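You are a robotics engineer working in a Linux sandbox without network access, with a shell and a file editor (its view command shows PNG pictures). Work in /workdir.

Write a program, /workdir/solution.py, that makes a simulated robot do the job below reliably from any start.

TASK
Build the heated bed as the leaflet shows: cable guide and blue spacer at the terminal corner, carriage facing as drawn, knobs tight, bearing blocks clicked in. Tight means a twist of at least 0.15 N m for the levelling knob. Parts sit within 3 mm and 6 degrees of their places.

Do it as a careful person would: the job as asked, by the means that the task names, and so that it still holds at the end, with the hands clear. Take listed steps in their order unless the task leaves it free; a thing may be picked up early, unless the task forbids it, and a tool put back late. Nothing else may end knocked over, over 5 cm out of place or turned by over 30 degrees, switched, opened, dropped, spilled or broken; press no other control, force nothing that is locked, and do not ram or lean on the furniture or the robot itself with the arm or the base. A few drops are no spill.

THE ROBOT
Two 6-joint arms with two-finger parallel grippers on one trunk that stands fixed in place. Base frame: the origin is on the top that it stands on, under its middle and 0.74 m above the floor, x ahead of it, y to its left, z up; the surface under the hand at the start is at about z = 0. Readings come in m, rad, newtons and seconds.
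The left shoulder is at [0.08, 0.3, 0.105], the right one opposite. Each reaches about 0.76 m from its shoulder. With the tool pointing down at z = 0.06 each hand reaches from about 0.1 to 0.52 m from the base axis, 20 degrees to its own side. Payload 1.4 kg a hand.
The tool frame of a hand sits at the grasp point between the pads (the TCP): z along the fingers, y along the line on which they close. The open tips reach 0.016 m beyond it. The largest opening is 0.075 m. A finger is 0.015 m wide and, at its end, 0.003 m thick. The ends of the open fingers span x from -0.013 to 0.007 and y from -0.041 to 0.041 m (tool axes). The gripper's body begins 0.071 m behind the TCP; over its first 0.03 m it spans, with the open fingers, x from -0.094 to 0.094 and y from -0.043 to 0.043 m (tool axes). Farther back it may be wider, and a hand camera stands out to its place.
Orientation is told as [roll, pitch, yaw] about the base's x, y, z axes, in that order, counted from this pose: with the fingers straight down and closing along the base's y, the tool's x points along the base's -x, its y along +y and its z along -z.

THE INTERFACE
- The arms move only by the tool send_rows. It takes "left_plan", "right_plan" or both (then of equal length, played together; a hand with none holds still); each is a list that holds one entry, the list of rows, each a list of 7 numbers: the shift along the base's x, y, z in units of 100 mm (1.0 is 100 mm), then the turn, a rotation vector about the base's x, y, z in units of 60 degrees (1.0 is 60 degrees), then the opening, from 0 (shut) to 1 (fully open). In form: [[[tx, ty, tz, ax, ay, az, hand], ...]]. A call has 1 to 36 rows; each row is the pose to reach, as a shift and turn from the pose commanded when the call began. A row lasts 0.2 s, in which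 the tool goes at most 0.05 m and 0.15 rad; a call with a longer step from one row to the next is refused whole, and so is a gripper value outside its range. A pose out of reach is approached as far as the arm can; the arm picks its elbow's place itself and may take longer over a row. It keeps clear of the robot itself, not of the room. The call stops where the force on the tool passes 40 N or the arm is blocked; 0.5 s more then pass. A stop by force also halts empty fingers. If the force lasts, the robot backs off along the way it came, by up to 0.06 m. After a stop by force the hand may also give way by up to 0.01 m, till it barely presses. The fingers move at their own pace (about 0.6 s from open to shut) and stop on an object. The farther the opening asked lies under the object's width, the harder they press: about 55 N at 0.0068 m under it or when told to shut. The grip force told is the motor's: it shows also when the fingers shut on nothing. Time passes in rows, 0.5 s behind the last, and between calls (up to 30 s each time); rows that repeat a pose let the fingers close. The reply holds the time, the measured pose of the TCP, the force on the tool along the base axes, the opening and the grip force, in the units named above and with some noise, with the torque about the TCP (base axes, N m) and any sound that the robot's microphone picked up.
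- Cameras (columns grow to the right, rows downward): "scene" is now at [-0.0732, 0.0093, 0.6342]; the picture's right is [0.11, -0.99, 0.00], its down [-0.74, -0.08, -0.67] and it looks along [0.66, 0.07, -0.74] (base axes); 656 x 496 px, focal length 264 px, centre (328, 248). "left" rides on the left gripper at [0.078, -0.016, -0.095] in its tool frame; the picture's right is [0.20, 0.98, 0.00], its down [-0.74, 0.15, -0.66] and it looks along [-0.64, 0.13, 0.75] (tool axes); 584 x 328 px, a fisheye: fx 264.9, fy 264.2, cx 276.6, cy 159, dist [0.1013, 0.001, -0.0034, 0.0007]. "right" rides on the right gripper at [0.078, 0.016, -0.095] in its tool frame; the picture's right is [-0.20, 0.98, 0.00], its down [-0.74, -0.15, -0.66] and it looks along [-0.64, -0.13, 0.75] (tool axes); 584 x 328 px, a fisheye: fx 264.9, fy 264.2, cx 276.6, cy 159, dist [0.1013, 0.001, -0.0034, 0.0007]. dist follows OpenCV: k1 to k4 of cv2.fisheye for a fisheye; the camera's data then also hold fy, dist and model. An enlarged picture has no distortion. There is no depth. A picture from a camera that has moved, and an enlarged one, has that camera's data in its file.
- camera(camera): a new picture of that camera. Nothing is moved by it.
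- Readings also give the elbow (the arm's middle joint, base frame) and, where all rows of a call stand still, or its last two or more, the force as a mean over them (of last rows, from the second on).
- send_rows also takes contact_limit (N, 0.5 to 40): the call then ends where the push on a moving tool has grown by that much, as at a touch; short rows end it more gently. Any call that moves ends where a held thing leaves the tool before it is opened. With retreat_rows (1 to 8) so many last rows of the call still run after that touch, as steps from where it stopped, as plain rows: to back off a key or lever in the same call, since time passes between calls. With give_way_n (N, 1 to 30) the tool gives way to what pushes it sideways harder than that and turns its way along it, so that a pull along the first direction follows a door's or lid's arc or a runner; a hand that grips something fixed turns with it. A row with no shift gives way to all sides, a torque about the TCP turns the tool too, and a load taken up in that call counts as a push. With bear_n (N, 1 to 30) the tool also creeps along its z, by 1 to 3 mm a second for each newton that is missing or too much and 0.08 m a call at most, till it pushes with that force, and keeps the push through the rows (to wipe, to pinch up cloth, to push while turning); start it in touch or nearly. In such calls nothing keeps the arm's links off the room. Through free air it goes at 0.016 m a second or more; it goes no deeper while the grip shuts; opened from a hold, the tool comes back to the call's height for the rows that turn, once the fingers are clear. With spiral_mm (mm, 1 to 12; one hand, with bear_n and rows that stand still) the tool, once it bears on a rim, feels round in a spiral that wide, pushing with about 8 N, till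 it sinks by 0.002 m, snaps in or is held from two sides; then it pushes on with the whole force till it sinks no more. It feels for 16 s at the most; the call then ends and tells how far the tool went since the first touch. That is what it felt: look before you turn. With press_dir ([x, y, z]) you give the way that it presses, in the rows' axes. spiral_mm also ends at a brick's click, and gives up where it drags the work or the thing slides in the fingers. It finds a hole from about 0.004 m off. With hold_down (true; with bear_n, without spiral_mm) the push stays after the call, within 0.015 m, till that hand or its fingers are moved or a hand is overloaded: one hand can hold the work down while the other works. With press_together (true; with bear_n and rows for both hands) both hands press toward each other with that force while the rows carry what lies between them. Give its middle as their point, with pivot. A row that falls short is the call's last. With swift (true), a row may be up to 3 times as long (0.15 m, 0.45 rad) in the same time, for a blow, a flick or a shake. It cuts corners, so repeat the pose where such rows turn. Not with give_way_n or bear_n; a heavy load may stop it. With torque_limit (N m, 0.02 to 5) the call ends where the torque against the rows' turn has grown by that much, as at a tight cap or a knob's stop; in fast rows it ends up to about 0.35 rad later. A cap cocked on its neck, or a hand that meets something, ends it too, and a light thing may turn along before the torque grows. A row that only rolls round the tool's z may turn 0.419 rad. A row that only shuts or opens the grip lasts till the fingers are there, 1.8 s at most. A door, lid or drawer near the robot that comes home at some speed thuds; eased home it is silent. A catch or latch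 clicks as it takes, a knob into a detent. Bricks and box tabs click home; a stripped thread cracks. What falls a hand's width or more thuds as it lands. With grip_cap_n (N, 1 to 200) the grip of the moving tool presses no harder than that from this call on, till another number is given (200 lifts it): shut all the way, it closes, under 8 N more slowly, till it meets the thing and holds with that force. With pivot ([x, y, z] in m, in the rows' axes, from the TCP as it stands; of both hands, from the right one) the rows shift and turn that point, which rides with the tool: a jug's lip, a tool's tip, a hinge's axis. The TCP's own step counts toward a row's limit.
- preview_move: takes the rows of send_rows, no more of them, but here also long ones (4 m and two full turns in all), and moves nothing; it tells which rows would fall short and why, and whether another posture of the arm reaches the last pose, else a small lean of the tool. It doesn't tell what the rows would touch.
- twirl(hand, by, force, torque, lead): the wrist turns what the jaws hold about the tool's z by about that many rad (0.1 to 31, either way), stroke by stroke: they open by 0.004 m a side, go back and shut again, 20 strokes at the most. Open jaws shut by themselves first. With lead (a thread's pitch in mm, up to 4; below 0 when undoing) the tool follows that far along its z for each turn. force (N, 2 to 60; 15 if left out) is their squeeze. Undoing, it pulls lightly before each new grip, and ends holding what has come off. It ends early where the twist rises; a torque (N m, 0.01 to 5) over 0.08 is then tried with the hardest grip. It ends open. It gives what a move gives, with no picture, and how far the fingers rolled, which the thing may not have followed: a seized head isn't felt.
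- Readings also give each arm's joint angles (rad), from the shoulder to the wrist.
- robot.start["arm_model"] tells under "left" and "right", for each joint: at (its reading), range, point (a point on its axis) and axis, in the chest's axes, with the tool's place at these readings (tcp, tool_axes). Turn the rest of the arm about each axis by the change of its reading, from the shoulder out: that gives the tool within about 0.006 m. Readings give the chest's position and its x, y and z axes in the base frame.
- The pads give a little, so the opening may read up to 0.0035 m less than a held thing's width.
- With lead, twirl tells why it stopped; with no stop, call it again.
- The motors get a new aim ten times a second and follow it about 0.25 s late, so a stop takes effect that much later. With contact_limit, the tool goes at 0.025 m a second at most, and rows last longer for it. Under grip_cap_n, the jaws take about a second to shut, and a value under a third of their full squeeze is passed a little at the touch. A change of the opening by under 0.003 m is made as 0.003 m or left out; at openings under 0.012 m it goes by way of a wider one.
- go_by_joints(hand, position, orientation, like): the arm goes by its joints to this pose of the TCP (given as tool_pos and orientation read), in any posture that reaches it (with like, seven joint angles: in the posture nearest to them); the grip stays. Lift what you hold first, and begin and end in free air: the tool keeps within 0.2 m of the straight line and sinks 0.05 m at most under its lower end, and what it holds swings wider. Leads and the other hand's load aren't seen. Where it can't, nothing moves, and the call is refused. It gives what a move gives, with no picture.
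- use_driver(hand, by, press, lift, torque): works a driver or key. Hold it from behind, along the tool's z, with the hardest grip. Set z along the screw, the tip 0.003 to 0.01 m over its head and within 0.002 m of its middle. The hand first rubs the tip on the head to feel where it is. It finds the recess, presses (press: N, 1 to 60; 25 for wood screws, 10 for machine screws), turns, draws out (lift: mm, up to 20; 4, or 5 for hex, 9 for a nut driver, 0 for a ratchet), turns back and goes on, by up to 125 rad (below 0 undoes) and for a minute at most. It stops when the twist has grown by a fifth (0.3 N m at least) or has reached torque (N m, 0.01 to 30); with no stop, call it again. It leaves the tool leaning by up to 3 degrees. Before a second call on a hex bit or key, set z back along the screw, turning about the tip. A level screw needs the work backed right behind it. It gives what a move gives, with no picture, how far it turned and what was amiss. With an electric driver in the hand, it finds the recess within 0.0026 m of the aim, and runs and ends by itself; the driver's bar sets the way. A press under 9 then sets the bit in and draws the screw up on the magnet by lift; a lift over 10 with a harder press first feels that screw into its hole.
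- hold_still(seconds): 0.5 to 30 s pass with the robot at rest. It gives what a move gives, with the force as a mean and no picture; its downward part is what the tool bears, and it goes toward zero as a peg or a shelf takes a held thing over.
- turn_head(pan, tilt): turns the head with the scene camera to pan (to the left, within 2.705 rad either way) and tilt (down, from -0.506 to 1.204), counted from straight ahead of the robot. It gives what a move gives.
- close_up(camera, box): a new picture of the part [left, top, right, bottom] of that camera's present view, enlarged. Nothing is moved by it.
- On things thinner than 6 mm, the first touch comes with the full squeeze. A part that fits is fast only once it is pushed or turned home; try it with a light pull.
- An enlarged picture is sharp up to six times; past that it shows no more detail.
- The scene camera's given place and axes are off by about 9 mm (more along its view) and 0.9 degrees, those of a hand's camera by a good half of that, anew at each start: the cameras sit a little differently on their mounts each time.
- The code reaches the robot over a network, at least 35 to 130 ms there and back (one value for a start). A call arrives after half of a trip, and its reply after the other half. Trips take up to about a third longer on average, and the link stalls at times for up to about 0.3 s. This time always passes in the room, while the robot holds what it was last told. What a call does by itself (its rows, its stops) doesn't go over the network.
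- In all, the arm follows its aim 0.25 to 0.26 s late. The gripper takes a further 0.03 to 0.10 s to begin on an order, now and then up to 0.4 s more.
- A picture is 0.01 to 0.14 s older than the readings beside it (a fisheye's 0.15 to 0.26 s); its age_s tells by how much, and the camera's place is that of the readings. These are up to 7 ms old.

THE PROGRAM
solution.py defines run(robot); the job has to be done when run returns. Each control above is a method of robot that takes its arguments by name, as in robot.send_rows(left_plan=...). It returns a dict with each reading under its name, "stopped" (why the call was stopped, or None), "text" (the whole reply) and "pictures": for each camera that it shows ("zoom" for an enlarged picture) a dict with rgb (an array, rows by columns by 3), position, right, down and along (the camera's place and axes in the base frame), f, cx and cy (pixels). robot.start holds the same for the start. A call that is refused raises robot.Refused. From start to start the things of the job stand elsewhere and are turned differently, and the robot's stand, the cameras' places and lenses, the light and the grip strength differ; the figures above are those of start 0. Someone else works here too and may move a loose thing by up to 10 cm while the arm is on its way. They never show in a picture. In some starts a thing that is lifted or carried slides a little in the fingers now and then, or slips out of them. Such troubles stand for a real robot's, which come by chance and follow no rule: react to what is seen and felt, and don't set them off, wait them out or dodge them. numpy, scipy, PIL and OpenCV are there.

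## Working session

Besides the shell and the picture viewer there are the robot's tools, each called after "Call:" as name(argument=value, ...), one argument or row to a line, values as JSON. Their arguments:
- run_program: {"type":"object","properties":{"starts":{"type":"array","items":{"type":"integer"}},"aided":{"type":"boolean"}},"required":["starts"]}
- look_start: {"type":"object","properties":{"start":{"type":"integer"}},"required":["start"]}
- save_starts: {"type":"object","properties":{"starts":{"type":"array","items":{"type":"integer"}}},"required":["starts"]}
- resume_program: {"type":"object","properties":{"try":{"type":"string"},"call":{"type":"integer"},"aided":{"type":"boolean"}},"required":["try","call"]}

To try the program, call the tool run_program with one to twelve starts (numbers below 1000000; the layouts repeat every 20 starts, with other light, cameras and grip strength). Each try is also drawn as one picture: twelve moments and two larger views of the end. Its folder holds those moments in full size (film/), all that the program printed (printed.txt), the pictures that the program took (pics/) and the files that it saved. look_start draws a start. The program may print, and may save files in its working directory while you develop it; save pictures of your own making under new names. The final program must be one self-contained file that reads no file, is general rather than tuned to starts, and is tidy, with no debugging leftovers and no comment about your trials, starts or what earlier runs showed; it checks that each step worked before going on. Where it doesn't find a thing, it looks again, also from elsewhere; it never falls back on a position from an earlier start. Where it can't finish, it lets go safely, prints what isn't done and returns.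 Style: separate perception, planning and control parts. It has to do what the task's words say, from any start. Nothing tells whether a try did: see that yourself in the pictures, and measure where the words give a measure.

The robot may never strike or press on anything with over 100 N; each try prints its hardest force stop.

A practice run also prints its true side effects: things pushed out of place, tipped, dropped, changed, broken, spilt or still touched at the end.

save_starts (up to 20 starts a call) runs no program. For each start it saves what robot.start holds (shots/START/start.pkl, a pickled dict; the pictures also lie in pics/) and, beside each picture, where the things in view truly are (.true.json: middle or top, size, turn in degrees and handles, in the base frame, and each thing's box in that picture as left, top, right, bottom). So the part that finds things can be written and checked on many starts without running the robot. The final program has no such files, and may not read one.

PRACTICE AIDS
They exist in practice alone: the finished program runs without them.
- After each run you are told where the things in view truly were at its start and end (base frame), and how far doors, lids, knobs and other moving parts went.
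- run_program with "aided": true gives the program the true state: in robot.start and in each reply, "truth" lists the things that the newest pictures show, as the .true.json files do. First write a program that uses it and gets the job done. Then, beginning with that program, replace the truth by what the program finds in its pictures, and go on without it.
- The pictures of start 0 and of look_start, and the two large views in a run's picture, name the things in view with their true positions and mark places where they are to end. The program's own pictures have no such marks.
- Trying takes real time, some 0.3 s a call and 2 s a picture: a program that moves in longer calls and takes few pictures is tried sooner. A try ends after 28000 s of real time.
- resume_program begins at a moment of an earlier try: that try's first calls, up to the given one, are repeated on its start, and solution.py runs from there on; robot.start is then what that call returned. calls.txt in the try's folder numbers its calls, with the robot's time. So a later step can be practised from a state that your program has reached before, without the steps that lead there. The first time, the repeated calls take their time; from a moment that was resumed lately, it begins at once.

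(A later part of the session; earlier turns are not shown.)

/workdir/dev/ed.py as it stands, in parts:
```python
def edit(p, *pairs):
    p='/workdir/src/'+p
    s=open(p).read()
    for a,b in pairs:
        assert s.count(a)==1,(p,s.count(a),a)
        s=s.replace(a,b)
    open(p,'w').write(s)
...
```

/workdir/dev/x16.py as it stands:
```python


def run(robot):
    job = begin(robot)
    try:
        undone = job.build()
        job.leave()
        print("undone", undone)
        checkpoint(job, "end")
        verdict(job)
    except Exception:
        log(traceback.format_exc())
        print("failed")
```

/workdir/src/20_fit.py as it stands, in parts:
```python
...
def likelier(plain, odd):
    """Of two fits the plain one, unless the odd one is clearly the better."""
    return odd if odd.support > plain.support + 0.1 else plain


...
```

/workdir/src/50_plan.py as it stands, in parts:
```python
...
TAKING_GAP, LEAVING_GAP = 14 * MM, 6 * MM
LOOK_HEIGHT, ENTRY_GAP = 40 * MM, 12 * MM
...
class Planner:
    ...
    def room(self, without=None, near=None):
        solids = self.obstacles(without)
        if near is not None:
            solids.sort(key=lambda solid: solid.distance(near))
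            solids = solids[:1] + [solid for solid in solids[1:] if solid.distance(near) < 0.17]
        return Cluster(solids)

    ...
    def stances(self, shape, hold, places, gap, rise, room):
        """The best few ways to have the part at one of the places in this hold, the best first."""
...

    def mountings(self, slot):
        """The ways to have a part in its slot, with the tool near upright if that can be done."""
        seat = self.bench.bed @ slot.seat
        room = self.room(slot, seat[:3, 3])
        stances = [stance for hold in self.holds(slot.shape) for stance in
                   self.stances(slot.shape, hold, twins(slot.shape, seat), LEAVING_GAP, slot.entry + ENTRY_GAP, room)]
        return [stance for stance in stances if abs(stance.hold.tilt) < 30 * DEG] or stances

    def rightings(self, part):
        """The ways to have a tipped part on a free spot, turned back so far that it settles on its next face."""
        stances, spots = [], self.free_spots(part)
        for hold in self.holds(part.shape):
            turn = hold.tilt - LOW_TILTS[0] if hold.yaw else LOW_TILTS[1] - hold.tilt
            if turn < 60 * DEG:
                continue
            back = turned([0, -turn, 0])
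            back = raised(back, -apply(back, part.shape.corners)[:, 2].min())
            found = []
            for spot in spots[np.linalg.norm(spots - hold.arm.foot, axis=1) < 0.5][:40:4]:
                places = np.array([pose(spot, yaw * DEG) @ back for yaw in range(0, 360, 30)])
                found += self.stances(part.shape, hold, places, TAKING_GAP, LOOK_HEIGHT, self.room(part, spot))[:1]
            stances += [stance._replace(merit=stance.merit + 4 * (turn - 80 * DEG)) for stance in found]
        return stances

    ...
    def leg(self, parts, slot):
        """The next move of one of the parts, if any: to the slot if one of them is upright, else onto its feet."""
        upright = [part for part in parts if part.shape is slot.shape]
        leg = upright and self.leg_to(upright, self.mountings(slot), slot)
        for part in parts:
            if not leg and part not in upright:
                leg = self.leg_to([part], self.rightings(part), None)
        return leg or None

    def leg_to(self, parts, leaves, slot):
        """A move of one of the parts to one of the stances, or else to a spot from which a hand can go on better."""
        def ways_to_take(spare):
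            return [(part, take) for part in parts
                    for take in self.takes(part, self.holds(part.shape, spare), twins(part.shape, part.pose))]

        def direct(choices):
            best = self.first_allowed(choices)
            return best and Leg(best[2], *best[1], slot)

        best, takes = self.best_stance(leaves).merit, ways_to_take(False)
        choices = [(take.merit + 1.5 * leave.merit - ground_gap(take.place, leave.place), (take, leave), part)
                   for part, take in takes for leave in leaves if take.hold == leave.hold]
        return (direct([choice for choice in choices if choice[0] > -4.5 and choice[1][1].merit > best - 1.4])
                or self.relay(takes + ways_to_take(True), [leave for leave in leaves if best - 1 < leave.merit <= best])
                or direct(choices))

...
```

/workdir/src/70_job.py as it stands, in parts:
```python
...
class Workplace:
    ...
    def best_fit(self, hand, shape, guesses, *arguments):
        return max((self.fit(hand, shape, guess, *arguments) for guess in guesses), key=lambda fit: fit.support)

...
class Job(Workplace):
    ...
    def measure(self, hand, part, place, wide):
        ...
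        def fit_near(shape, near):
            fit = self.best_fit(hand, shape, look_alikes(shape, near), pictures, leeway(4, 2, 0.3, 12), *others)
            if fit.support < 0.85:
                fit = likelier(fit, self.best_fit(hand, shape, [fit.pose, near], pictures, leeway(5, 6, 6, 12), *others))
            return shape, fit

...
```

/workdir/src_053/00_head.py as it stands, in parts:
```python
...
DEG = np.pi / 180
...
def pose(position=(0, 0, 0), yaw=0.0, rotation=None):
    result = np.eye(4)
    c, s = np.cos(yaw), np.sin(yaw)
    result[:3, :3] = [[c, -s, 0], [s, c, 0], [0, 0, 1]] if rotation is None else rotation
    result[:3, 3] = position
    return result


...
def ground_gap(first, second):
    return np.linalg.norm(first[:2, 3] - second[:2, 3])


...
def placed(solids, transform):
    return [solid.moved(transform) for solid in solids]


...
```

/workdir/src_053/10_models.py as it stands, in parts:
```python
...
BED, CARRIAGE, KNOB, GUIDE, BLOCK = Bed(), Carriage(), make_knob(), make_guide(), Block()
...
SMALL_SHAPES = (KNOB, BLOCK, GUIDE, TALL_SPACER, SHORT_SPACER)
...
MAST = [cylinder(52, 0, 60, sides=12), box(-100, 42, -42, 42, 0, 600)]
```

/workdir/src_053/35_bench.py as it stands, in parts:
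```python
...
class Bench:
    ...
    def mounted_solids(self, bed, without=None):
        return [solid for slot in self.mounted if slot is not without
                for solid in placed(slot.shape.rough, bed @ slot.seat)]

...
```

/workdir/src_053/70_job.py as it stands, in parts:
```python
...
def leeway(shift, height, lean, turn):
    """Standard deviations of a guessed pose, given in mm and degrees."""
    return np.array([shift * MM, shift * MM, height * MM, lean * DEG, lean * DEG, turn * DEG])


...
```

Call:
run_program(
  starts=[180,181,182,183,184,185],
  aided=true,
)

```text
start 180: the program ran to its end; ended at 569 s after 569 calls; force stops 0; side effects: none; picture: runs/054_start180/film.png
truly, at the start (base frame, m): heated bed middle [0.337, 0.079, 0.017], turned -98.0 degrees; cable guide middle [0.261, -0.076, 0.009], turned -102.0 degrees; short spacer middle [0.184, -0.162, 0.007], turned -26.0 degrees; tall spacer middle [0.236, -0.205, 0.009], turned 34.0 degrees; tall spacer middle [0.212, -0.121, 0.009], turned -67.0 degrees; tall spacer middle [0.301, -0.198, 0.009], turned 10.0 degrees; bed carriage middle [0.301, 0.373, 0.014], turned 91.0 degrees; levelling knob middle [0.306, -0.289, 0.007], turned -72.0 degrees; levelling knob middle [0.456, -0.113, 0.007], turned -100.0 degrees; levelling knob middle [0.389, -0.098, 0.007], turned -151.0 degrees; levelling knob middle [0.384, -0.204, 0.007], turned 29.0 degrees; bearing block middle [0.496, -0.182, 0.013], turned 165.0 degrees; bearing block middle [0.563, -0.173, 0.013], turned 79.0 degrees; bearing block middle [0.61, -0.293, 0.013], turned 43.0 degrees; leaflet middle [0.619, 0.09, 0.133], turned -90.0 degrees
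truly, at the end (base frame, m): heated bed middle [0.337, 0.079, 0.017], turned -98.0 degrees; cable guide middle [0.441, 0.151, 0.012], turned -97.0 degrees; short spacer middle [0.434, 0.152, 0.015], turned 41.0 degrees; tall spacer middle [0.41, -0.016, 0.013], turned 37.0 degrees; bed carriage middle [0.337, 0.078, 0.036], turned -98.0 degrees; levelling knob middle [0.306, -0.289, 0.007], turned -72.0 degrees; levelling knob middle [0.456, -0.113, 0.007], turned -100.0 degrees; levelling knob middle [0.389, -0.098, 0.007], turned -151.0 degrees; levelling knob middle [0.384, -0.204, 0.007], turned 29.0 degrees; bearing block middle [0.496, -0.182, 0.013], turned 165.0 degrees; bearing block middle [0.563, -0.173, 0.013], turned 79.0 degrees; bearing block middle [0.61, -0.293, 0.013], turned 43.0 degrees; filament guide middle [0.235, -0.802, 0.045], turned -90.0 degrees; spool roller middle [0.235, -0.854, 0.02], turned 0.0 degrees; roller rest middle [0.235, -0.86, 0.011], turned -90.0 degrees
0 True
1 True
2 True
3 True
4 True
5 True
True

start 181: the program ran to its end; ended at 670 s after 690 calls; force stops 0; side effects: none; picture: runs/054_start181/film.png
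truly, at the start (base frame, m): heated bed middle [0.351, 0.042, 0.017], turned -91.0 degrees; cable guide middle [0.174, -0.06, 0.009], turned 131.0 degrees; short spacer middle [0.171, -0.299, 0.007], turned 139.0 degrees; tall spacer middle [0.239, -0.185, 0.009], turned 155.0 degrees; tall spacer middle [0.283, -0.135, 0.009], turned 61.0 degrees; tall spacer middle [0.287, -0.188, 0.009], turned -64.0 degrees; bed carriage middle [0.304, 0.348, 0.014], turned 169.0 degrees; levelling knob middle [0.341, -0.371, 0.007], turned -175.0 degrees; levelling knob middle [0.454, -0.109, 0.007], turned 75.0 degrees; levelling knob middle [0.339, -0.168, 0.007], turned 5.0 degrees; levelling knob middle [0.529, -0.302, 0.007], turned -161.0 degrees; bearing block middle [0.535, -0.092, 0.013], turned -96.0 degrees; bearing block middle [0.446, -0.276, 0.013], turned -70.0 degrees; bearing block middle [0.541, -0.213, 0.013], turned 153.0 degrees; leaflet middle [0.671, 0.056, 0.133], turned -89.0 degrees
truly, at the end (base frame, m): heated bed middle [0.351, 0.042, 0.017], turned -91.0 degrees; cable guide middle [0.446, 0.125, 0.013], turned -91.0 degrees; short spacer middle [0.437, 0.126, 0.015], turned -64.0 degrees; tall spacer middle [0.265, -0.042, 0.013], turned -178.0 degrees; tall spacer middle [0.435, -0.044, 0.013], turned 62.0 degrees; tall spacer middle [0.267, 0.128, 0.013], turned -34.0 degrees; bed carriage middle [0.329, 0.035, 0.024], turned -64.0 degrees; levelling knob middle [0.341, -0.371, 0.007], turned -175.0 degrees; levelling knob middle [0.454, -0.109, 0.007], turned 75.0 degrees; levelling knob middle [0.339, -0.168, 0.007], turned 5.0 degrees; levelling knob middle [0.529, -0.302, 0.007], turned -161.0 degrees; bearing block middle [0.535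, -0.092, 0.013], turned -96.0 degrees; bearing block middle [0.446, -0.276, 0.013], turned -70.0 degrees; bearing block middle [0.541, -0.213, 0.013], turned 153.0 degrees
0 True
1 True
2 True
3 True
4 True
5 True
trouble: no hand reaches the part's place
trouble: no hand reaches the part's place
trouble: no hand reaches the part's place
trouble: no hand reaches the part's place
trouble: no hand reaches the part's place
trouble: no hand reaches the part's place
trouble: no hand reaches the part's place
trouble: no hand reaches the part's place
trouble: no hand reaches the part's place
trouble: no hand reaches the part's place
trouble: no hand reaches the part's place
trouble: no hand reaches the part's place
False

start 182: the program ran to its end; ended at 547 s after 574 calls; force stops 0; side effects: none; picture: runs/054_start182/film.png
truly, at the start (base frame, m): heated bed middle [0.296, 0.192, 0.017], turned -99.0 degrees; cable guide middle [0.162, -0.014, 0.009], turned 137.0 degrees; short spacer middle [0.116, -0.11, 0.007], turned -58.0 degrees; tall spacer middle [0.205, -0.108, 0.009], turned 39.0 degrees; tall spacer middle [0.224, -0.069, 0.009], turned 105.0 degrees; tall spacer middle [0.17, -0.067, 0.009], turned 162.0 degrees; bed carriage middle [0.261, 0.529, 0.014], turned 138.0 degrees; levelling knob middle [0.296, -0.262, 0.007], turned -8.0 degrees; levelling knob middle [0.275, 0.02, 0.007], turned -179.0 degrees; levelling knob middle [0.376, -0.134, 0.007], turned -96.0 degrees; levelling knob middle [0.347, -0.072, 0.007], turned -102.0 degrees; bearing block middle [0.368, 0.01, 0.013], turned 39.0 degrees; bearing block middle [0.546, -0.092, 0.013], turned -94.0 degrees; bearing block middle [0.474, -0.121, 0.013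], turned 95.0 degrees; leaflet middle [0.578, 0.179, 0.133], turned -86.0 degrees
truly, at the end (base frame, m): heated bed middle [0.296, 0.192, 0.017], turned -99.0 degrees; cable guide middle [0.401, 0.26, 0.012], turned -99.0 degrees; short spacer middle [0.393, 0.262, 0.015], turned 23.0 degrees; tall spacer middle [0.366, 0.094, 0.013], turned 141.0 degrees; bed carriage middle [0.296, 0.191, 0.036], turned -99.0 degrees; levelling knob middle [0.296, -0.262, 0.007], turned -8.0 degrees; levelling knob middle [0.275, 0.02, 0.007], turned -179.0 degrees; levelling knob middle [0.376, -0.134, 0.007], turned -96.0 degrees; levelling knob middle [0.347, -0.072, 0.007], turned -102.0 degrees; bearing block middle [0.368, 0.01, 0.013], turned 39.0 degrees; bearing block middle [0.546, -0.092, 0.013], turned -94.0 degrees; bearing block middle [0.474, -0.121, 0.013], turned 95.0 degrees; filament guide middle [0.235, -0.752, 0.045], turned -90.0 degrees; spool roller middle [0.235, -0.804, 0.02], turned 0.0 degrees; roller rest middle [0.235, -0.81, 0.011], turned -90.0 degrees; spool roller middle [0.235, -0.859, 0.02], turned 0.0 degrees
0 True
1 True
2 True
3 True
4 True
5 True
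True

start 183: the program ran to its end; ended at 848 s after 926 calls; force stops 0; side effects: none; picture: runs/054_start183/film.png
truly, at the start (base frame, m): heated bed middle [0.28, 0.037, 0.017], turned -107.0 degrees; cable guide middle [0.238, -0.213, 0.009], turned 117.0 degrees; short spacer middle [0.243, -0.335, 0.007], turned -148.0 degrees; tall spacer middle [0.151, -0.205, 0.009], turned 132.0 degrees; tall spacer middle [0.333, -0.155, 0.009], turned -63.0 degrees; tall spacer middle [0.144, -0.162, 0.009], turned 30.0 degrees; bed carriage middle [0.267, 0.334, 0.014], turned 72.0 degrees; levelling knob middle [0.251, -0.452, 0.007], turned -79.0 degrees; levelling knob middle [0.326, -0.235, 0.007], turned 4.0 degrees; levelling knob middle [0.39, -0.24, 0.007], turned 38.0 degrees; levelling knob middle [0.312, -0.326, 0.007], turned -102.0 degrees; bearing block middle [0.462, -0.207, 0.013], turned -112.0 degrees; bearing block middle [0.486, -0.319, 0.013], turned -14.0 degrees; bearing block middle [0.555, -0.288, 0.013], turned 76.0 degrees; leaflet middle [0.591, 0.066, 0.133], turned -89.0 degrees
truly, at the end (base frame, m): heated bed middle [0.28, 0.037, 0.017], turned -107.0 degrees; cable guide middle [0.395, 0.092, 0.012], turned -107.0 degrees; short spacer middle [0.386, 0.095, 0.015], turned -33.0 degrees; tall spacer middle [0.337, -0.069, 0.013], turned -54.0 degrees; bed carriage middle [0.28, 0.038, 0.036], turned -107.0 degrees; levelling knob middle [0.251, -0.452, 0.007], turned -79.0 degrees; levelling knob middle [0.326, -0.235, 0.007], turned 4.0 degrees; levelling knob middle [0.39, -0.24, 0.007], turned 38.0 degrees; levelling knob middle [0.312, -0.326, 0.007], turned -102.0 degrees; bearing block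 middle [0.462, -0.207, 0.013], turned -112.0 degrees; bearing block middle [0.486, -0.319, 0.013], turned -14.0 degrees; bearing block middle [0.555, -0.288, 0.013], turned 76.0 degrees; filament guide middle [0.235, -0.902, 0.045], turned -90.0 degrees
trouble: the blue spacer does not go on
0 True
1 True
2 True
3 True
4 True
5 True
trouble: no hand reaches the part's place
trouble: no hand reaches the part's place
trouble: no hand reaches the part's place
trouble: the left hand was stopped: stopped in row 5 (left hand): the held thing left the tool; the commanded pose is now the measured one
True

start 184: the program ran to its end; ended at 620 s after 623 calls; force stops 0; side effects: none; picture: runs/054_start184/film.png
truly, at the start (base frame, m): heated bed middle [0.287, -0.074, 0.017], turned 76.0 degrees; cable guide middle [0.275, -0.271, 0.009], turned -108.0 degrees; short spacer middle [0.326, -0.543, 0.007], turned 58.0 degrees; tall spacer middle [0.247, -0.385, 0.009], turned 117.0 degrees; tall spacer middle [0.344, -0.308, 0.009], turned -70.0 degrees; tall spacer middle [0.365, -0.346, 0.009], turned -19.0 degrees; bed carriage middle [0.375, 0.284, 0.014], turned 47.0 degrees; levelling knob middle [0.312, -0.431, 0.007], turned 25.0 degrees; levelling knob middle [0.462, -0.251, 0.007], turned -115.0 degrees; levelling knob middle [0.427, -0.322, 0.007], turned 115.0 degrees; bearing block middle [0.475, -0.166, 0.013], turned 54.0 degrees; bearing block middle [0.537, -0.237, 0.013], turned -77.0 degrees; bearing block middle [0.494, -0.346, 0.013], turned -99.0 degrees; leaflet middle [0.654, 0.013, 0.133], turned -86.0 degrees
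truly, at the end (base frame, m): heated bed middle [0.287, -0.074, 0.017], turned 76.0 degrees; cable guide middle [0.175, -0.133, 0.013], turned 76.0 degrees; tall spacer middle [0.39, -0.014, 0.013], turned 180.0 degrees; tall spacer middle [0.349, -0.178, 0.013], turned -53.0 degrees; bed carriage middle [0.287, -0.075, 0.036], turned 76.0 degrees; levelling knob middle [0.312, -0.431, 0.007], turned 25.0 degrees; levelling knob middle [0.462, -0.251, 0.007], turned -115.0 degrees; levelling knob middle [0.427, -0.322, 0.007], turned 115.0 degrees; levelling knob middle [0.56, -0.434, 0.007], turned 80.0 degrees; bearing block middle [0.475, -0.166, 0.013], turned 54.0 degrees; bearing block middle [0.537, -0.237, 0.013], turned -77.0 degrees; bearing block middle [0.494, -0.346, 0.013], turned -99.0 degrees
trouble: the orange spacer is not seen where it was
0 True
1 True
2 True
3 True
4 True
5 True
True

start 185: the program ran to its end; ended at 621 s after 614 calls; force stops 0; side effects: none; picture: runs/054_start185/film.png
truly, at the start (base frame, m): heated bed middle [0.315, 0.146, 0.017], turned -17.0 degrees; cable guide middle [0.24, -0.089, 0.009], turned -10.0 degrees; short spacer middle [0.17, -0.185, 0.007], turned -30.0 degrees; tall spacer middle [0.224, -0.017, 0.009], turned -47.0 degrees; tall spacer middle [0.353, -0.018, 0.009], turned 55.0 degrees; tall spacer middle [0.335, -0.12, 0.009], turned 3.0 degrees; bed carriage middle [0.227, 0.484, 0.014], turned -99.0 degrees; levelling knob middle [0.366, -0.255, 0.007], turned 138.0 degrees; levelling knob middle [0.45, -0.056, 0.007], turned 132.0 degrees; levelling knob middle [0.418, -0.125, 0.007], turned -91.0 degrees; levelling knob middle [0.297, -0.178, 0.007],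 turned -117.0 degrees; bearing block middle [0.537, -0.07, 0.013], turned 84.0 degrees; bearing block middle [0.529, -0.188, 0.013], turned -159.0 degrees; bearing block middle [0.512, -0.135, 0.013], turned 137.0 degrees; leaflet middle [0.63, 0.197, 0.133], turned -81.0 degrees
truly, at the end (base frame, m): heated bed middle [0.315, 0.146, 0.017], turned -17.0 degrees; cable guide middle [0.26, 0.26, 0.012], turned -17.0 degrees; short spacer middle [0.258, 0.252, 0.015], turned 118.0 degrees; tall spacer middle [0.42, 0.203, 0.013], turned 85.0 degrees; bed carriage middle [0.314, 0.147, 0.036], turned -17.0 degrees; levelling knob middle [0.366, -0.255, 0.007], turned 138.0 degrees; levelling knob middle [0.45, -0.056, 0.007], turned 132.0 degrees; levelling knob middle [0.418, -0.125, 0.007], turned -91.0 degrees; levelling knob middle [0.297, -0.178, 0.007], turned -117.0 degrees; bearing block middle [0.537, -0.07, 0.013], turned 84.0 degrees; bearing block middle [0.529, -0.188, 0.013], turned -159.0 degrees; bearing block middle [0.512, -0.135, 0.013], turned 137.0 degrees; filament guide middle [0.285, -0.752, 0.045], turned -90.0 degrees; roller rest middle [0.285, -0.81, 0.011], turned -90.0 degrees; sample spool middle [0.44, -0.81, 0.075], turned -90.0 degrees
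0 True
1 True
2 True
3 True
4 True
5 True
True
```

```bash
cd /workdir; grep -n -B12 "held thing left" runs/054_start183/log.txt | cut -c1-170 | head -16; grep -h "fallen" runs/054*/log.txt | cut -c1-100 | awk 'NR%3==0'; grep -n "does not go on" -B60 runs/054_start183/log.txt | grep "STALL\|centred\|threaded" | cut -c1-100 | tail -12; grep -n "without\|\.room(\|obstacles(\|solids(" src/35_bench.py src/50_plan.py src/70_job.py | cut -c1-150
```

```text
992-   .851 t784.1 l n2 lag[-0.5  0.2  1.  -0.8 -0.6 -0.7] at[268.2 180.1  91.4] y-43.4 F[ 1.1 -1.   1.1] w30.0/0 Tz0.03   
993-  fit carriage ['d320', 'd321'] [259.9 179.7 24.4 | -133.5 13.7] -> [259.8 179.7 24.4 | -133.5 13.7] 0.92 1256 [0.03 0.03 0.08]
994-      preview [263.8 183.6 43.3 | 133.5 161.5] every row is in reach
995-   .856 t787.8 l n1 lag[-0.7  0.5  0.9 -0.9 -0.5 -1. ] at[266.6 181.4  75.3] y-43.3 F[-2.4  1.9  1.5] w30.0/0 Tz-0.01   
996-   .857 t788.6 l n1 lag[-0.6  0.5  0.9 -0.8 -0.4 -1.1] at[267.  181.   67.9] y-43.3 F[-0.5 -0.4  1.8] w30.0/0 Tz0.07   
997-   .858 t789.4 l n1 lag[-0.6  0.1  0.9 -0.9  0.5 -0.8] at[266.8 181.4  59. ] y-43.5 F[ 0.  -0.7  1.1] w30.0/0 Tz0.03   
998-   .859 t790.1 l n1 lag[-0.4  0.4  0.5 -0.4  0.7  0. ] at[266.9 182.   51.1] y-43.4 F[ 1.7 -1.2  1.1] w30.0/0 Tz-0.07   
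999-  fit carriage ['d322'] [259.8 179.7 24.4 | -133.5 13.7] -> [259.8 179.9 24.4 | -133.6 13.7] 0.90 762 [0.02 0.02 0.05]
1000-   .862 t791.6 l n1 lag[-0.5  0.4  0.5 -0.5  0.4 -0.3] at[267.  182.5  51.1] y-43.0 F[0.7 0.  4.1] w15.5/47 Tz-0.12 {'grip_cap_n': 50}  
1001-   .863 t792.4 l n1 lag[-0.4 -1.3 -1.   1.9  0.5 -0.2] at[267.9 181.9  62. ] y-43.0 F[-1.1 -1.  -5.1] w15.5/48 Tz0.05   
1002-   .864 t793.2 l n1 lag[-0.4 -1.2 -0.9  2.   0.5 -0.2] at[268.2 181.7  67.1] y-43.1 F[-0.5 -0.1 -3.7] w15.5/47 Tz0.05   
1003-CHECKPOINT held carriage calls 864 time 793.20 real 1184
1004:   .865 t795.2 l n5 lag[0. 0. 0. 0. 0. 0.] at[283.6  75.1  93.5] y-23.5 F[ 0.  -0.1  0.5] w0.0/0 Tz0.00  stopped in row 5 (left hand): the held thing left the tool; 
1005:TROUBLE install the left hand was stopped: stopped in row 5 (left hand): the held thing left the tool; the commanded pose is now the measured one 
  fallen d267 0.49 ('[359.1 62.4 11.0 | -52.3 2.1]', np.float64(0.8620689655172413))
  fallen d204 0.49 ('[279.5 77.5 11.6 | -74.9 0.1]', np.float64(0.83984375))
  fallen d335 0.50 ('[278.9 142.0 22.2 | -129.1 11.6]', np.float64(0.8348623853211009))
  fallen d226 0.50 ('[330.4 23.3 6.0 | 84.1 3.3]', np.float64(0.8743961352657005))
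  fallen d136 0.49 ('[262.2 238.3 30.6 | -19.5 12.9]', np.float64(0.9156118143459916))
  fallen d210 0.49 ('[303.3 168.9 14.0 | -54.5 1.8]', np.float64(0.8699551569506726))
311-  centred [  0.08  -1.66 -28.38]
331-  STALL [ -0.77  -0.3  -24.86]
345-  centred [ -1.32  -1.37 -30.19]
364-  STALL [ -1.03  -0.86 -25.63]
src/35_bench.py:50:    def mounted_solids(self, bed, without=None):
src/35_bench.py:51:        return [solid for slot in self.mounted if slot is not without
src/35_bench.py:54:    def solids(self, without=None):
src/35_bench.py:56:        solids = placed(BED.rough, self.bed) + self.mounted_solids(self.bed, without)
src/35_bench.py:59:        return solids + [solid for part in self.loose if part is not without
src/35_bench.py:62:    def beside(self, shape, place, without):
src/35_bench.py:64:        return [solid for solid in self.solids(without) if 0 < solid.distance(apply(place, shape.centre)) < 0.15]
src/35_bench.py:95:        fixed = placed(BED.raised[1:] + self.mounted_solids(np.eye(4)), to_camera @ self.bed)
src/50_plan.py:99:    def obstacles(self, without):
src/50_plan.py:101:        return self.bench.solids(without) + placed(MAST, self.arms[0].base) + turrets
src/50_plan.py:103:    def room(self, without=None, near=None):
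src/50_plan.py:104:        solids = self.obstacles(without)
src/50_plan.py:149:        room = self.room(part, part.pose[:3, 3])
src/50_plan.py:156:        room = self.room(slot, seat[:3, 3])
src/50_plan.py:173:                found += self.stances(part.shape, hold, places, TAKING_GAP, LOOK_HEIGHT, self.room(part, spot))[:1]
src/50_plan.py:246:        solids = self.obstacles(part)
src/50_plan.py:279:                place, room = places[merits.argmax()], self.room(part, spot)
src/50_plan.py:315:        room = self.room(slot, place)
src/50_plan.py:350:    def route(self, arm, start, goal, body, without=None):
src/50_plan.py:352:        room = self.room(without)
src/70_job.py:114:            obstacles = self.planner.room()
src/70_job.py:144:        blockers = hand.own_solids() + placed(blockers, to_camera)
src/70_job.py:154:    def load_solids(self, hand):
src/70_job.py:160:            return self.load_solids(hand) + self.bench.mounted_solids(bed)
src/70_job.py:166:            own = hand.own_solids() + placed(self.load_solids(hand), invert(hand.camera))
src/70_job.py:178:        view = wide, hand.camera, hand.own_solids()
src/70_job.py:184:        blockers = hand.own_solids() + placed(self.load_solids(hand), invert(hand.camera))
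src/70_job.py:200:                riders = self.bench.mounted_solids(rough.pose)
src/70_job.py:306:                sightings = find_small_parts(close, hand.camera, hand.own_solids(), lambda *_: place[2, 3], [[shape]])
src/70_job.py:476:        blockers = placed(BED.studs + BED.raised[1:], bed) + self.bench.mounted_solids(bed, slot)
```

```bash
cd /workdir; grep -n "^leg blue\|centred\|STALL\|TROUBLE" runs/054_start183/log.txt | head -28 | cut -c1-130; sed -n 332,364p runs/054_start183/log.txt | cut -c1-150
```

```text
114:  centred [ -0.26   0.22 -33.9 ]
139:leg blue spacer right 0 28.00 [233.7 -339.0 0.0 | 0.0 0.0]  [385.7 92.3 8.0 | -3.1 0.0] 0.46 -1.60
171:  centred [  0.18   0.36 -28.21]
178:  STALL [ -0.63   0.76 -26.3 ]
191:  centred [ -1.    -0.37 -28.14]
195:  STALL [ -0.74  -0.07 -27.22]
205:  centred [ -0.15   0.3  -29.96]
218:  STALL [  0.04   1.27 -26.97]
231:  centred [  1.55   0.21 -28.22]
242:  STALL [ -0.99  -0.32 -26.76]
255:  centred [  0.46  -0.98 -31.08]
267:  STALL [ -0.63  -0.18 -26.83]
280:  centred [ -0.06   0.26 -28.53]
295:  STALL [ -0.67  -0.11 -25.63]
311:  centred [  0.08  -1.66 -28.38]
331:  STALL [ -0.77  -0.3  -24.86]
345:  centred [ -1.32  -1.37 -30.19]
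364:  STALL [ -1.03  -0.86 -25.63]
367:TROUBLE install the blue spacer does not go on 
393:leg blue spacer right 0 8.00 [250.7 -366.1 -0.0 | 0.0 0.0] relay [210.0 -125.0 0.0 | 30.0 0.0] 0.93 0.90
425:leg blue spacer left 0 15.00 [210.4 -125.2 0.0 | 29.9 0.0]  [386.9 93.8 8.0 | -17.0 0.0] 0.87 -0.31
460:  centred [ -0.02  -0.47 -27.37]
514:  centred [  0.52  -0.18 -31.51]
568:  centred [  0.14   0.83 -31.53]
626:  centred [ -0.05  -0.41 -32.67]
642:  STALL [ -0.41  -0.96 -28.64]
653:  centred [ -0.08  -0.35 -32.87]
967:TROUBLE install no hand reaches the part's place 
   .286 t256.5 r n2 lag[ 0.1 -1.3 -1.   0.8 -0.8 -0. ] at[371.3  95.   57.1] y-3.6 F[-0.4 -3.6 -3. ] w14.4/6 Tz0.00   
   .287 t257.3 r n1 lag[ 0.2 -0.9 -0.9  0.8 -0.6 -0.4] at[372.2  96.3  64.6] y-3.3 F[ 0.3 -0.9 -1.7] w14.4/6 Tz-0.04   
   .288 t258.3 r n2 lag[-0.3  1.1  0.1 -0.2 -0.3 -0.2] at[373.8  96.2  58.9] y-3.1 F[-0.8  2.1  2. ] w14.4/6 Tz-0.03   
  fit blue spacer ['d083'] [386.1 95.6 43.3 | -3.1 0.8] -> [386.3 95.5 43.3 | -3.1 0.8] 0.83 43 [0.5  0.25 0.09]
  in tool [1.8 -0.8 20.0 | 179.9 138.4] -> [1.7 -1.0 20.1 | 179.9 138.4] [ 0.17 -0.15  0.   -0.15 -0.02 -0.  ]
  fit heated bed ['d084'] [277.9 40.9 0.0 | -108.3 0.0] -> [281.3 37.8 1.9 | -107.3 1.9] 0.96 193 [0.16 0.15 0.33]
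  fit heated bed ['d085', 'd086'] [281.3 37.8 1.9 | -107.3 1.9] -> [280.8 37.4 3.0 | -107.0 2.3] 0.71 312 [0.1  0.09 0.18]
   .292 t259.5 r n1 lag[-0.1 -1.1  0.6 -0.6 -0.6 -0.5] at[380.2  93.   54.9] y-2.3 F[ 1.4  3.8 -1. ] w14.4/6 Tz-0.06   
   .293 t260.3 r n1 lag[ 0.3 -1.1  0.6  0.2 -0.5  0.3] at[379.   92.   54.4] y-2.3 F[ 2.1  0.1 -1.7] w14.4/6 Tz0.05   
   .294 t261.2 r n1 lag[ 0.2 -1.1  0.4 -0.3 -0.5  0.3] at[377.1  93.9  53.4] y-2.0 F[ 1.8  1.6 -1.3] w14.4/6 Tz-0.02   
   .295 t262.0 r n1 lag[-0.3  0.5  0.2 -0.3  0.3  0.4] at[377.6  93.4  52.6] y-2.1 F[1.1 2.3 1.1] w14.4/6 Tz-0.02   
   .296 t262.8 r n1 lag[-0.3 -1.  -0.8  0.3 -0.4  0.2] at[376.8  92.8  53. ] y-2.2 F[-0.6 -1.6 -3.1] w14.4/6 Tz0.03   
   .297 t263.6 r n1 lag[-0.3  0.3  0.  -1.  -0.4 -0.5] at[378.9  95.5  56. ] y-2.1 F[-1.8 -1.6 -0.8] w14.4/6 Tz-0.02   
  centred [ -1.32  -1.37 -30.19]
   .298 t264.4 r n1 lag[ 0.1 -0.9  0.4 -0.2  0.5  0.4] at[379.6  96.4  55.9] y-2.1 F[ 1.3  1.2 -1.3] w14.4/6 Tz0.03   
   .299 t265.1 r n1 lag[ 0.1 -0.9  0.3  0.7  0.4  0.2] at[377.9  93.6  53.9] y-2.2 F[-0.3 -1.9 -1.2] w14.4/6 Tz0.02   
   .300 t265.9 r n1 lag[ 0.1  0.6  0.4 -1.  -0.4  0. ] at[377.4  93.9  53.6] y-2.2 F[-1.  -1.3  1. ] w14.4/6 Tz0.00   
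   .301 t266.7 r n1 lag[ 0.2  0.6  0.4 -0.6 -0.2 -0.1] at[377.5  94.4  52.3] y-1.8 F[-1.8 -3.4  0. ] w14.4/6 Tz-0.09   
   .302 t267.5 r n1 lag[ 0.1  0.6  0.3 -0.4  0.4  0.3] at[378.2  94.6  51.3] y-1.9 F[-2.7 -5.4  0.2] w14.4/6 Tz0.08   
   .303 t268.3 r n1 lag[ 0.1  0.7  0.4 -0.3  0.4  0.6] at[378.1  94.8  51.5] y-1.9 F[1.1 1.7 3.2] w14.4/7 Tz0.05   
   .304 t269.1 r n1 lag[0.1 0.7 0.7 0.4 0.4 0.6] at[378.3  95.1  51.5] y-2.0 F[-2.1 -3.2  1.1] w14.4/6 Tz0.07   
   .305 t269.9 r n1 lag[ 0.   0.8  0.7 -0.3 -0.6  0.7] at[377.9  94.9  51.3] y-2.0 F[2.5 4.4 5. ] w14.4/6 Tz0.05   
   .306 t270.6 r n1 lag[-0.4  1.   0.6 -0.1 -0.7  0.5] at[377.9  95.1  51.2] y-2.2 F[-2.2 -2.3  1.1] w14.4/6 Tz-0.05   
   .307 t271.4 r n1 lag[-0.4  1.1 -0.5  0.8 -0.6 -0.4] at[378.4  95.3  51.7] y-2.0 F[1.1 3.6 1.6] w14.4/5 Tz-0.05   
   .308 t272.2 r n1 lag[-0.4  1.2  0.1  1.  -0.6  0.4] at[378.3  94.9  51. ] y-2.0 F[-0.5  1.6  2.3] w14.4/6 Tz0.02   
   .309 t273.0 r n1 lag[-0.3  1.3  0.2  1.2 -0.6  0.4] at[378.4  94.5  51. ] y-2.1 F[-2.2 -3.4  2.7] w14.4/6 Tz-0.04   
   .310 t273.8 r n1 lag[-0.3  1.5  0.1  1.3 -0.6  0.5] at[378.4  94.4  51.2] y-2.1 F[0.1 0.4 2.8] w14.4/6 Tz0.02   
   .311 t274.6 r n1 lag[ 0.1  1.2  0.2  0.6 -0.7  0.5] at[378.9  95.   51.5] y-2.1 F[-1.5 -5.8  1. ] w14.4/6 Tz0.07   
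   .312 t275.3 r n1 lag[ 0.1 -1.   0.7 -0.6 -0.7  0.6] at[378.6  94.8  51.8] y-2.1 F[ 0.8  0.5 -0.6] w14.4/6 Tz0.02   
   .313 t276.1 r n1 lag[ 0.1 -0.9  0.8 -0.5 -0.8  0.6] at[378.5  94.8  51.7] y-2.1 F[3.6 4.6 0.8] w14.4/6 Tz0.00   
   .314 t276.9 r n1 lag[ 0.2  0.5  1.  -0.5 -0.8  0.7] at[378.6  94.8  51.2] y-2.1 F[1.8 1.7 2.7] w14.4/7 Tz0.12   
   .315 t277.7 r n1 lag[ 0.2  0.7  0.8 -0.2 -0.8  0.7] at[378.6  94.9  51.4] y-2.1 F[3.  5.9 6.3] w14.4/6 Tz0.04   
  STALL [ -1.03  -0.86 -25.63]
```

```bash
cd /workdir/dev; cat > /tmp/e5.py <<'EOF'
from ed import *
edit('35_bench.py',
('''    def mounted_solids(self, bed, without=None):
        return [solid for slot in self.mounted if slot is not without
''','''    def mounted_solids(self, bed, *without):
        return [solid for slot in self.mounted if slot not in without
'''),
('''    def solids(self, without=None):
        """The rough solids of everything on the table but one loose part or the part in one slot."""
        solids = placed(BED.rough, self.bed) + self.mounted_solids(self.bed, without)
''','''    def solids(self, *without):
        """The rough solids of everything on the table but some loose parts, or the parts in some slots."""
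        solids = placed(BED.rough, self.bed) + self.mounted_solids(self.bed, *without)
'''),
('if part is not without\n','if part not in without\n'))
edit('50_plan.py',
('def obstacles(self, without):','def obstacles(self, *without):'),
('self.bench.solids(without) + placed(MAST','self.bench.solids(*without) + placed(MAST'),
('''    def room(self, without=None, near=None):
        solids = self.obstacles(without)
''','''    def room(self, *without, near=None):
        solids = self.obstacles(*without)
'''),
('self.room(part, part.pose[:3, 3])','self.room(part, near=part.pose[:3, 3])'),
('self.room(slot, seat[:3, 3])','self.room(slot, *moved, near=seat[:3, 3])'),
('''    def mountings(self, slot):
        """The ways to have a part in its slot, with the tool near upright if that can be done."""
''','''    def mountings(self, slot, *moved):
        """The ways to have a part in its slot once some loose parts are moved, with the tool near upright if it can."""
'''),
('''                places = np.array([pose(spot, yaw * DEG) @ back for yaw in range(0, 360, 30)])
                found += self.stances(part.shape, hold, places, TAKING_GAP, LOOK_HEIGHT, self.room(part, spot))[:1]
''','''                places = np.array([pose(spot, yaw * DEG) @ back for yaw in range(0, 360, 30)])
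                found += self.stances(part.shape, hold, places, TAKING_GAP, LOOK_HEIGHT, self.room(part, near=spot))[:1]
'''),
('places[merits.argmax()], self.room(part, spot)','places[merits.argmax()], self.room(part, near=spot)'),
('self.room(slot, place)','self.room(slot, near=place)'),
('''        upright = [part for part in parts if part.shape is slot.shape]
        leg = upright and self.leg_to(upright, self.mountings(slot), slot)
''','''        in_way = [part for part in parts if ground_gap(part.pose, self.bench.bed @ slot.seat) < 2 * part.shape.radius]
        parts = in_way[:1] or parts
        upright = [part for part in parts if part.shape is slot.shape]
        leg = upright and self.leg_to(upright, self.mountings(slot, *in_way[:1]), slot)
'''),
('choice[1][1].merit > best - 1.4]','choice[1][1].merit > best - 1.1]'))
edit('70_job.py',
('''                fit = likelier(fit, self.best_fit(hand, shape, [fit.pose, near], pictures, leeway(5, 6, 6, 12), *others))
''','''                leaning = self.best_fit(hand, shape, [fit.pose, near], pictures, leeway(5, 6, 6, 12), *others)
                fit = likelier(fit, leaning)
'''))
EOF
PYTHONPATH=$PYTHONPATH:. python3 /tmp/e5.py; grep -n "room(" tipper.py t16.py t20.py; cd ..; python3 -c "
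import sys;sys.path.insert(0,'dev')
from lib import *
print([(s.name,round(s.radius*1000)) for s in SMALL_SHAPES+(CARRIAGE,)])"
```

```text
tipper.py:28:                    leaves += [s._replace(merit=RNG.uniform(-0.3, 0)) for s in P.stances(shape, hold, places, TAKING_GAP, LOOK_HEIGHT, P.room(part, spot))]
[('knob', 21), ('bearing block', 23), ('cable guide', 21), ('orange spacer', 12), ('blue spacer', 10), ('carriage', 132)]
```

```bash
cd /workdir; sed -i 's/P.room(part, spot)/P.room(part, near=spot)/' dev/tipper.py; python3 dev/build.py final; python3 dev/lint.py | tail -3; python3 dev/build.py dev/dropper.py dev/x16.py
```

```text
2346 lines
used once: []
unknown attrs: {'SPREADS'}
long lines: []
2574 lines
```

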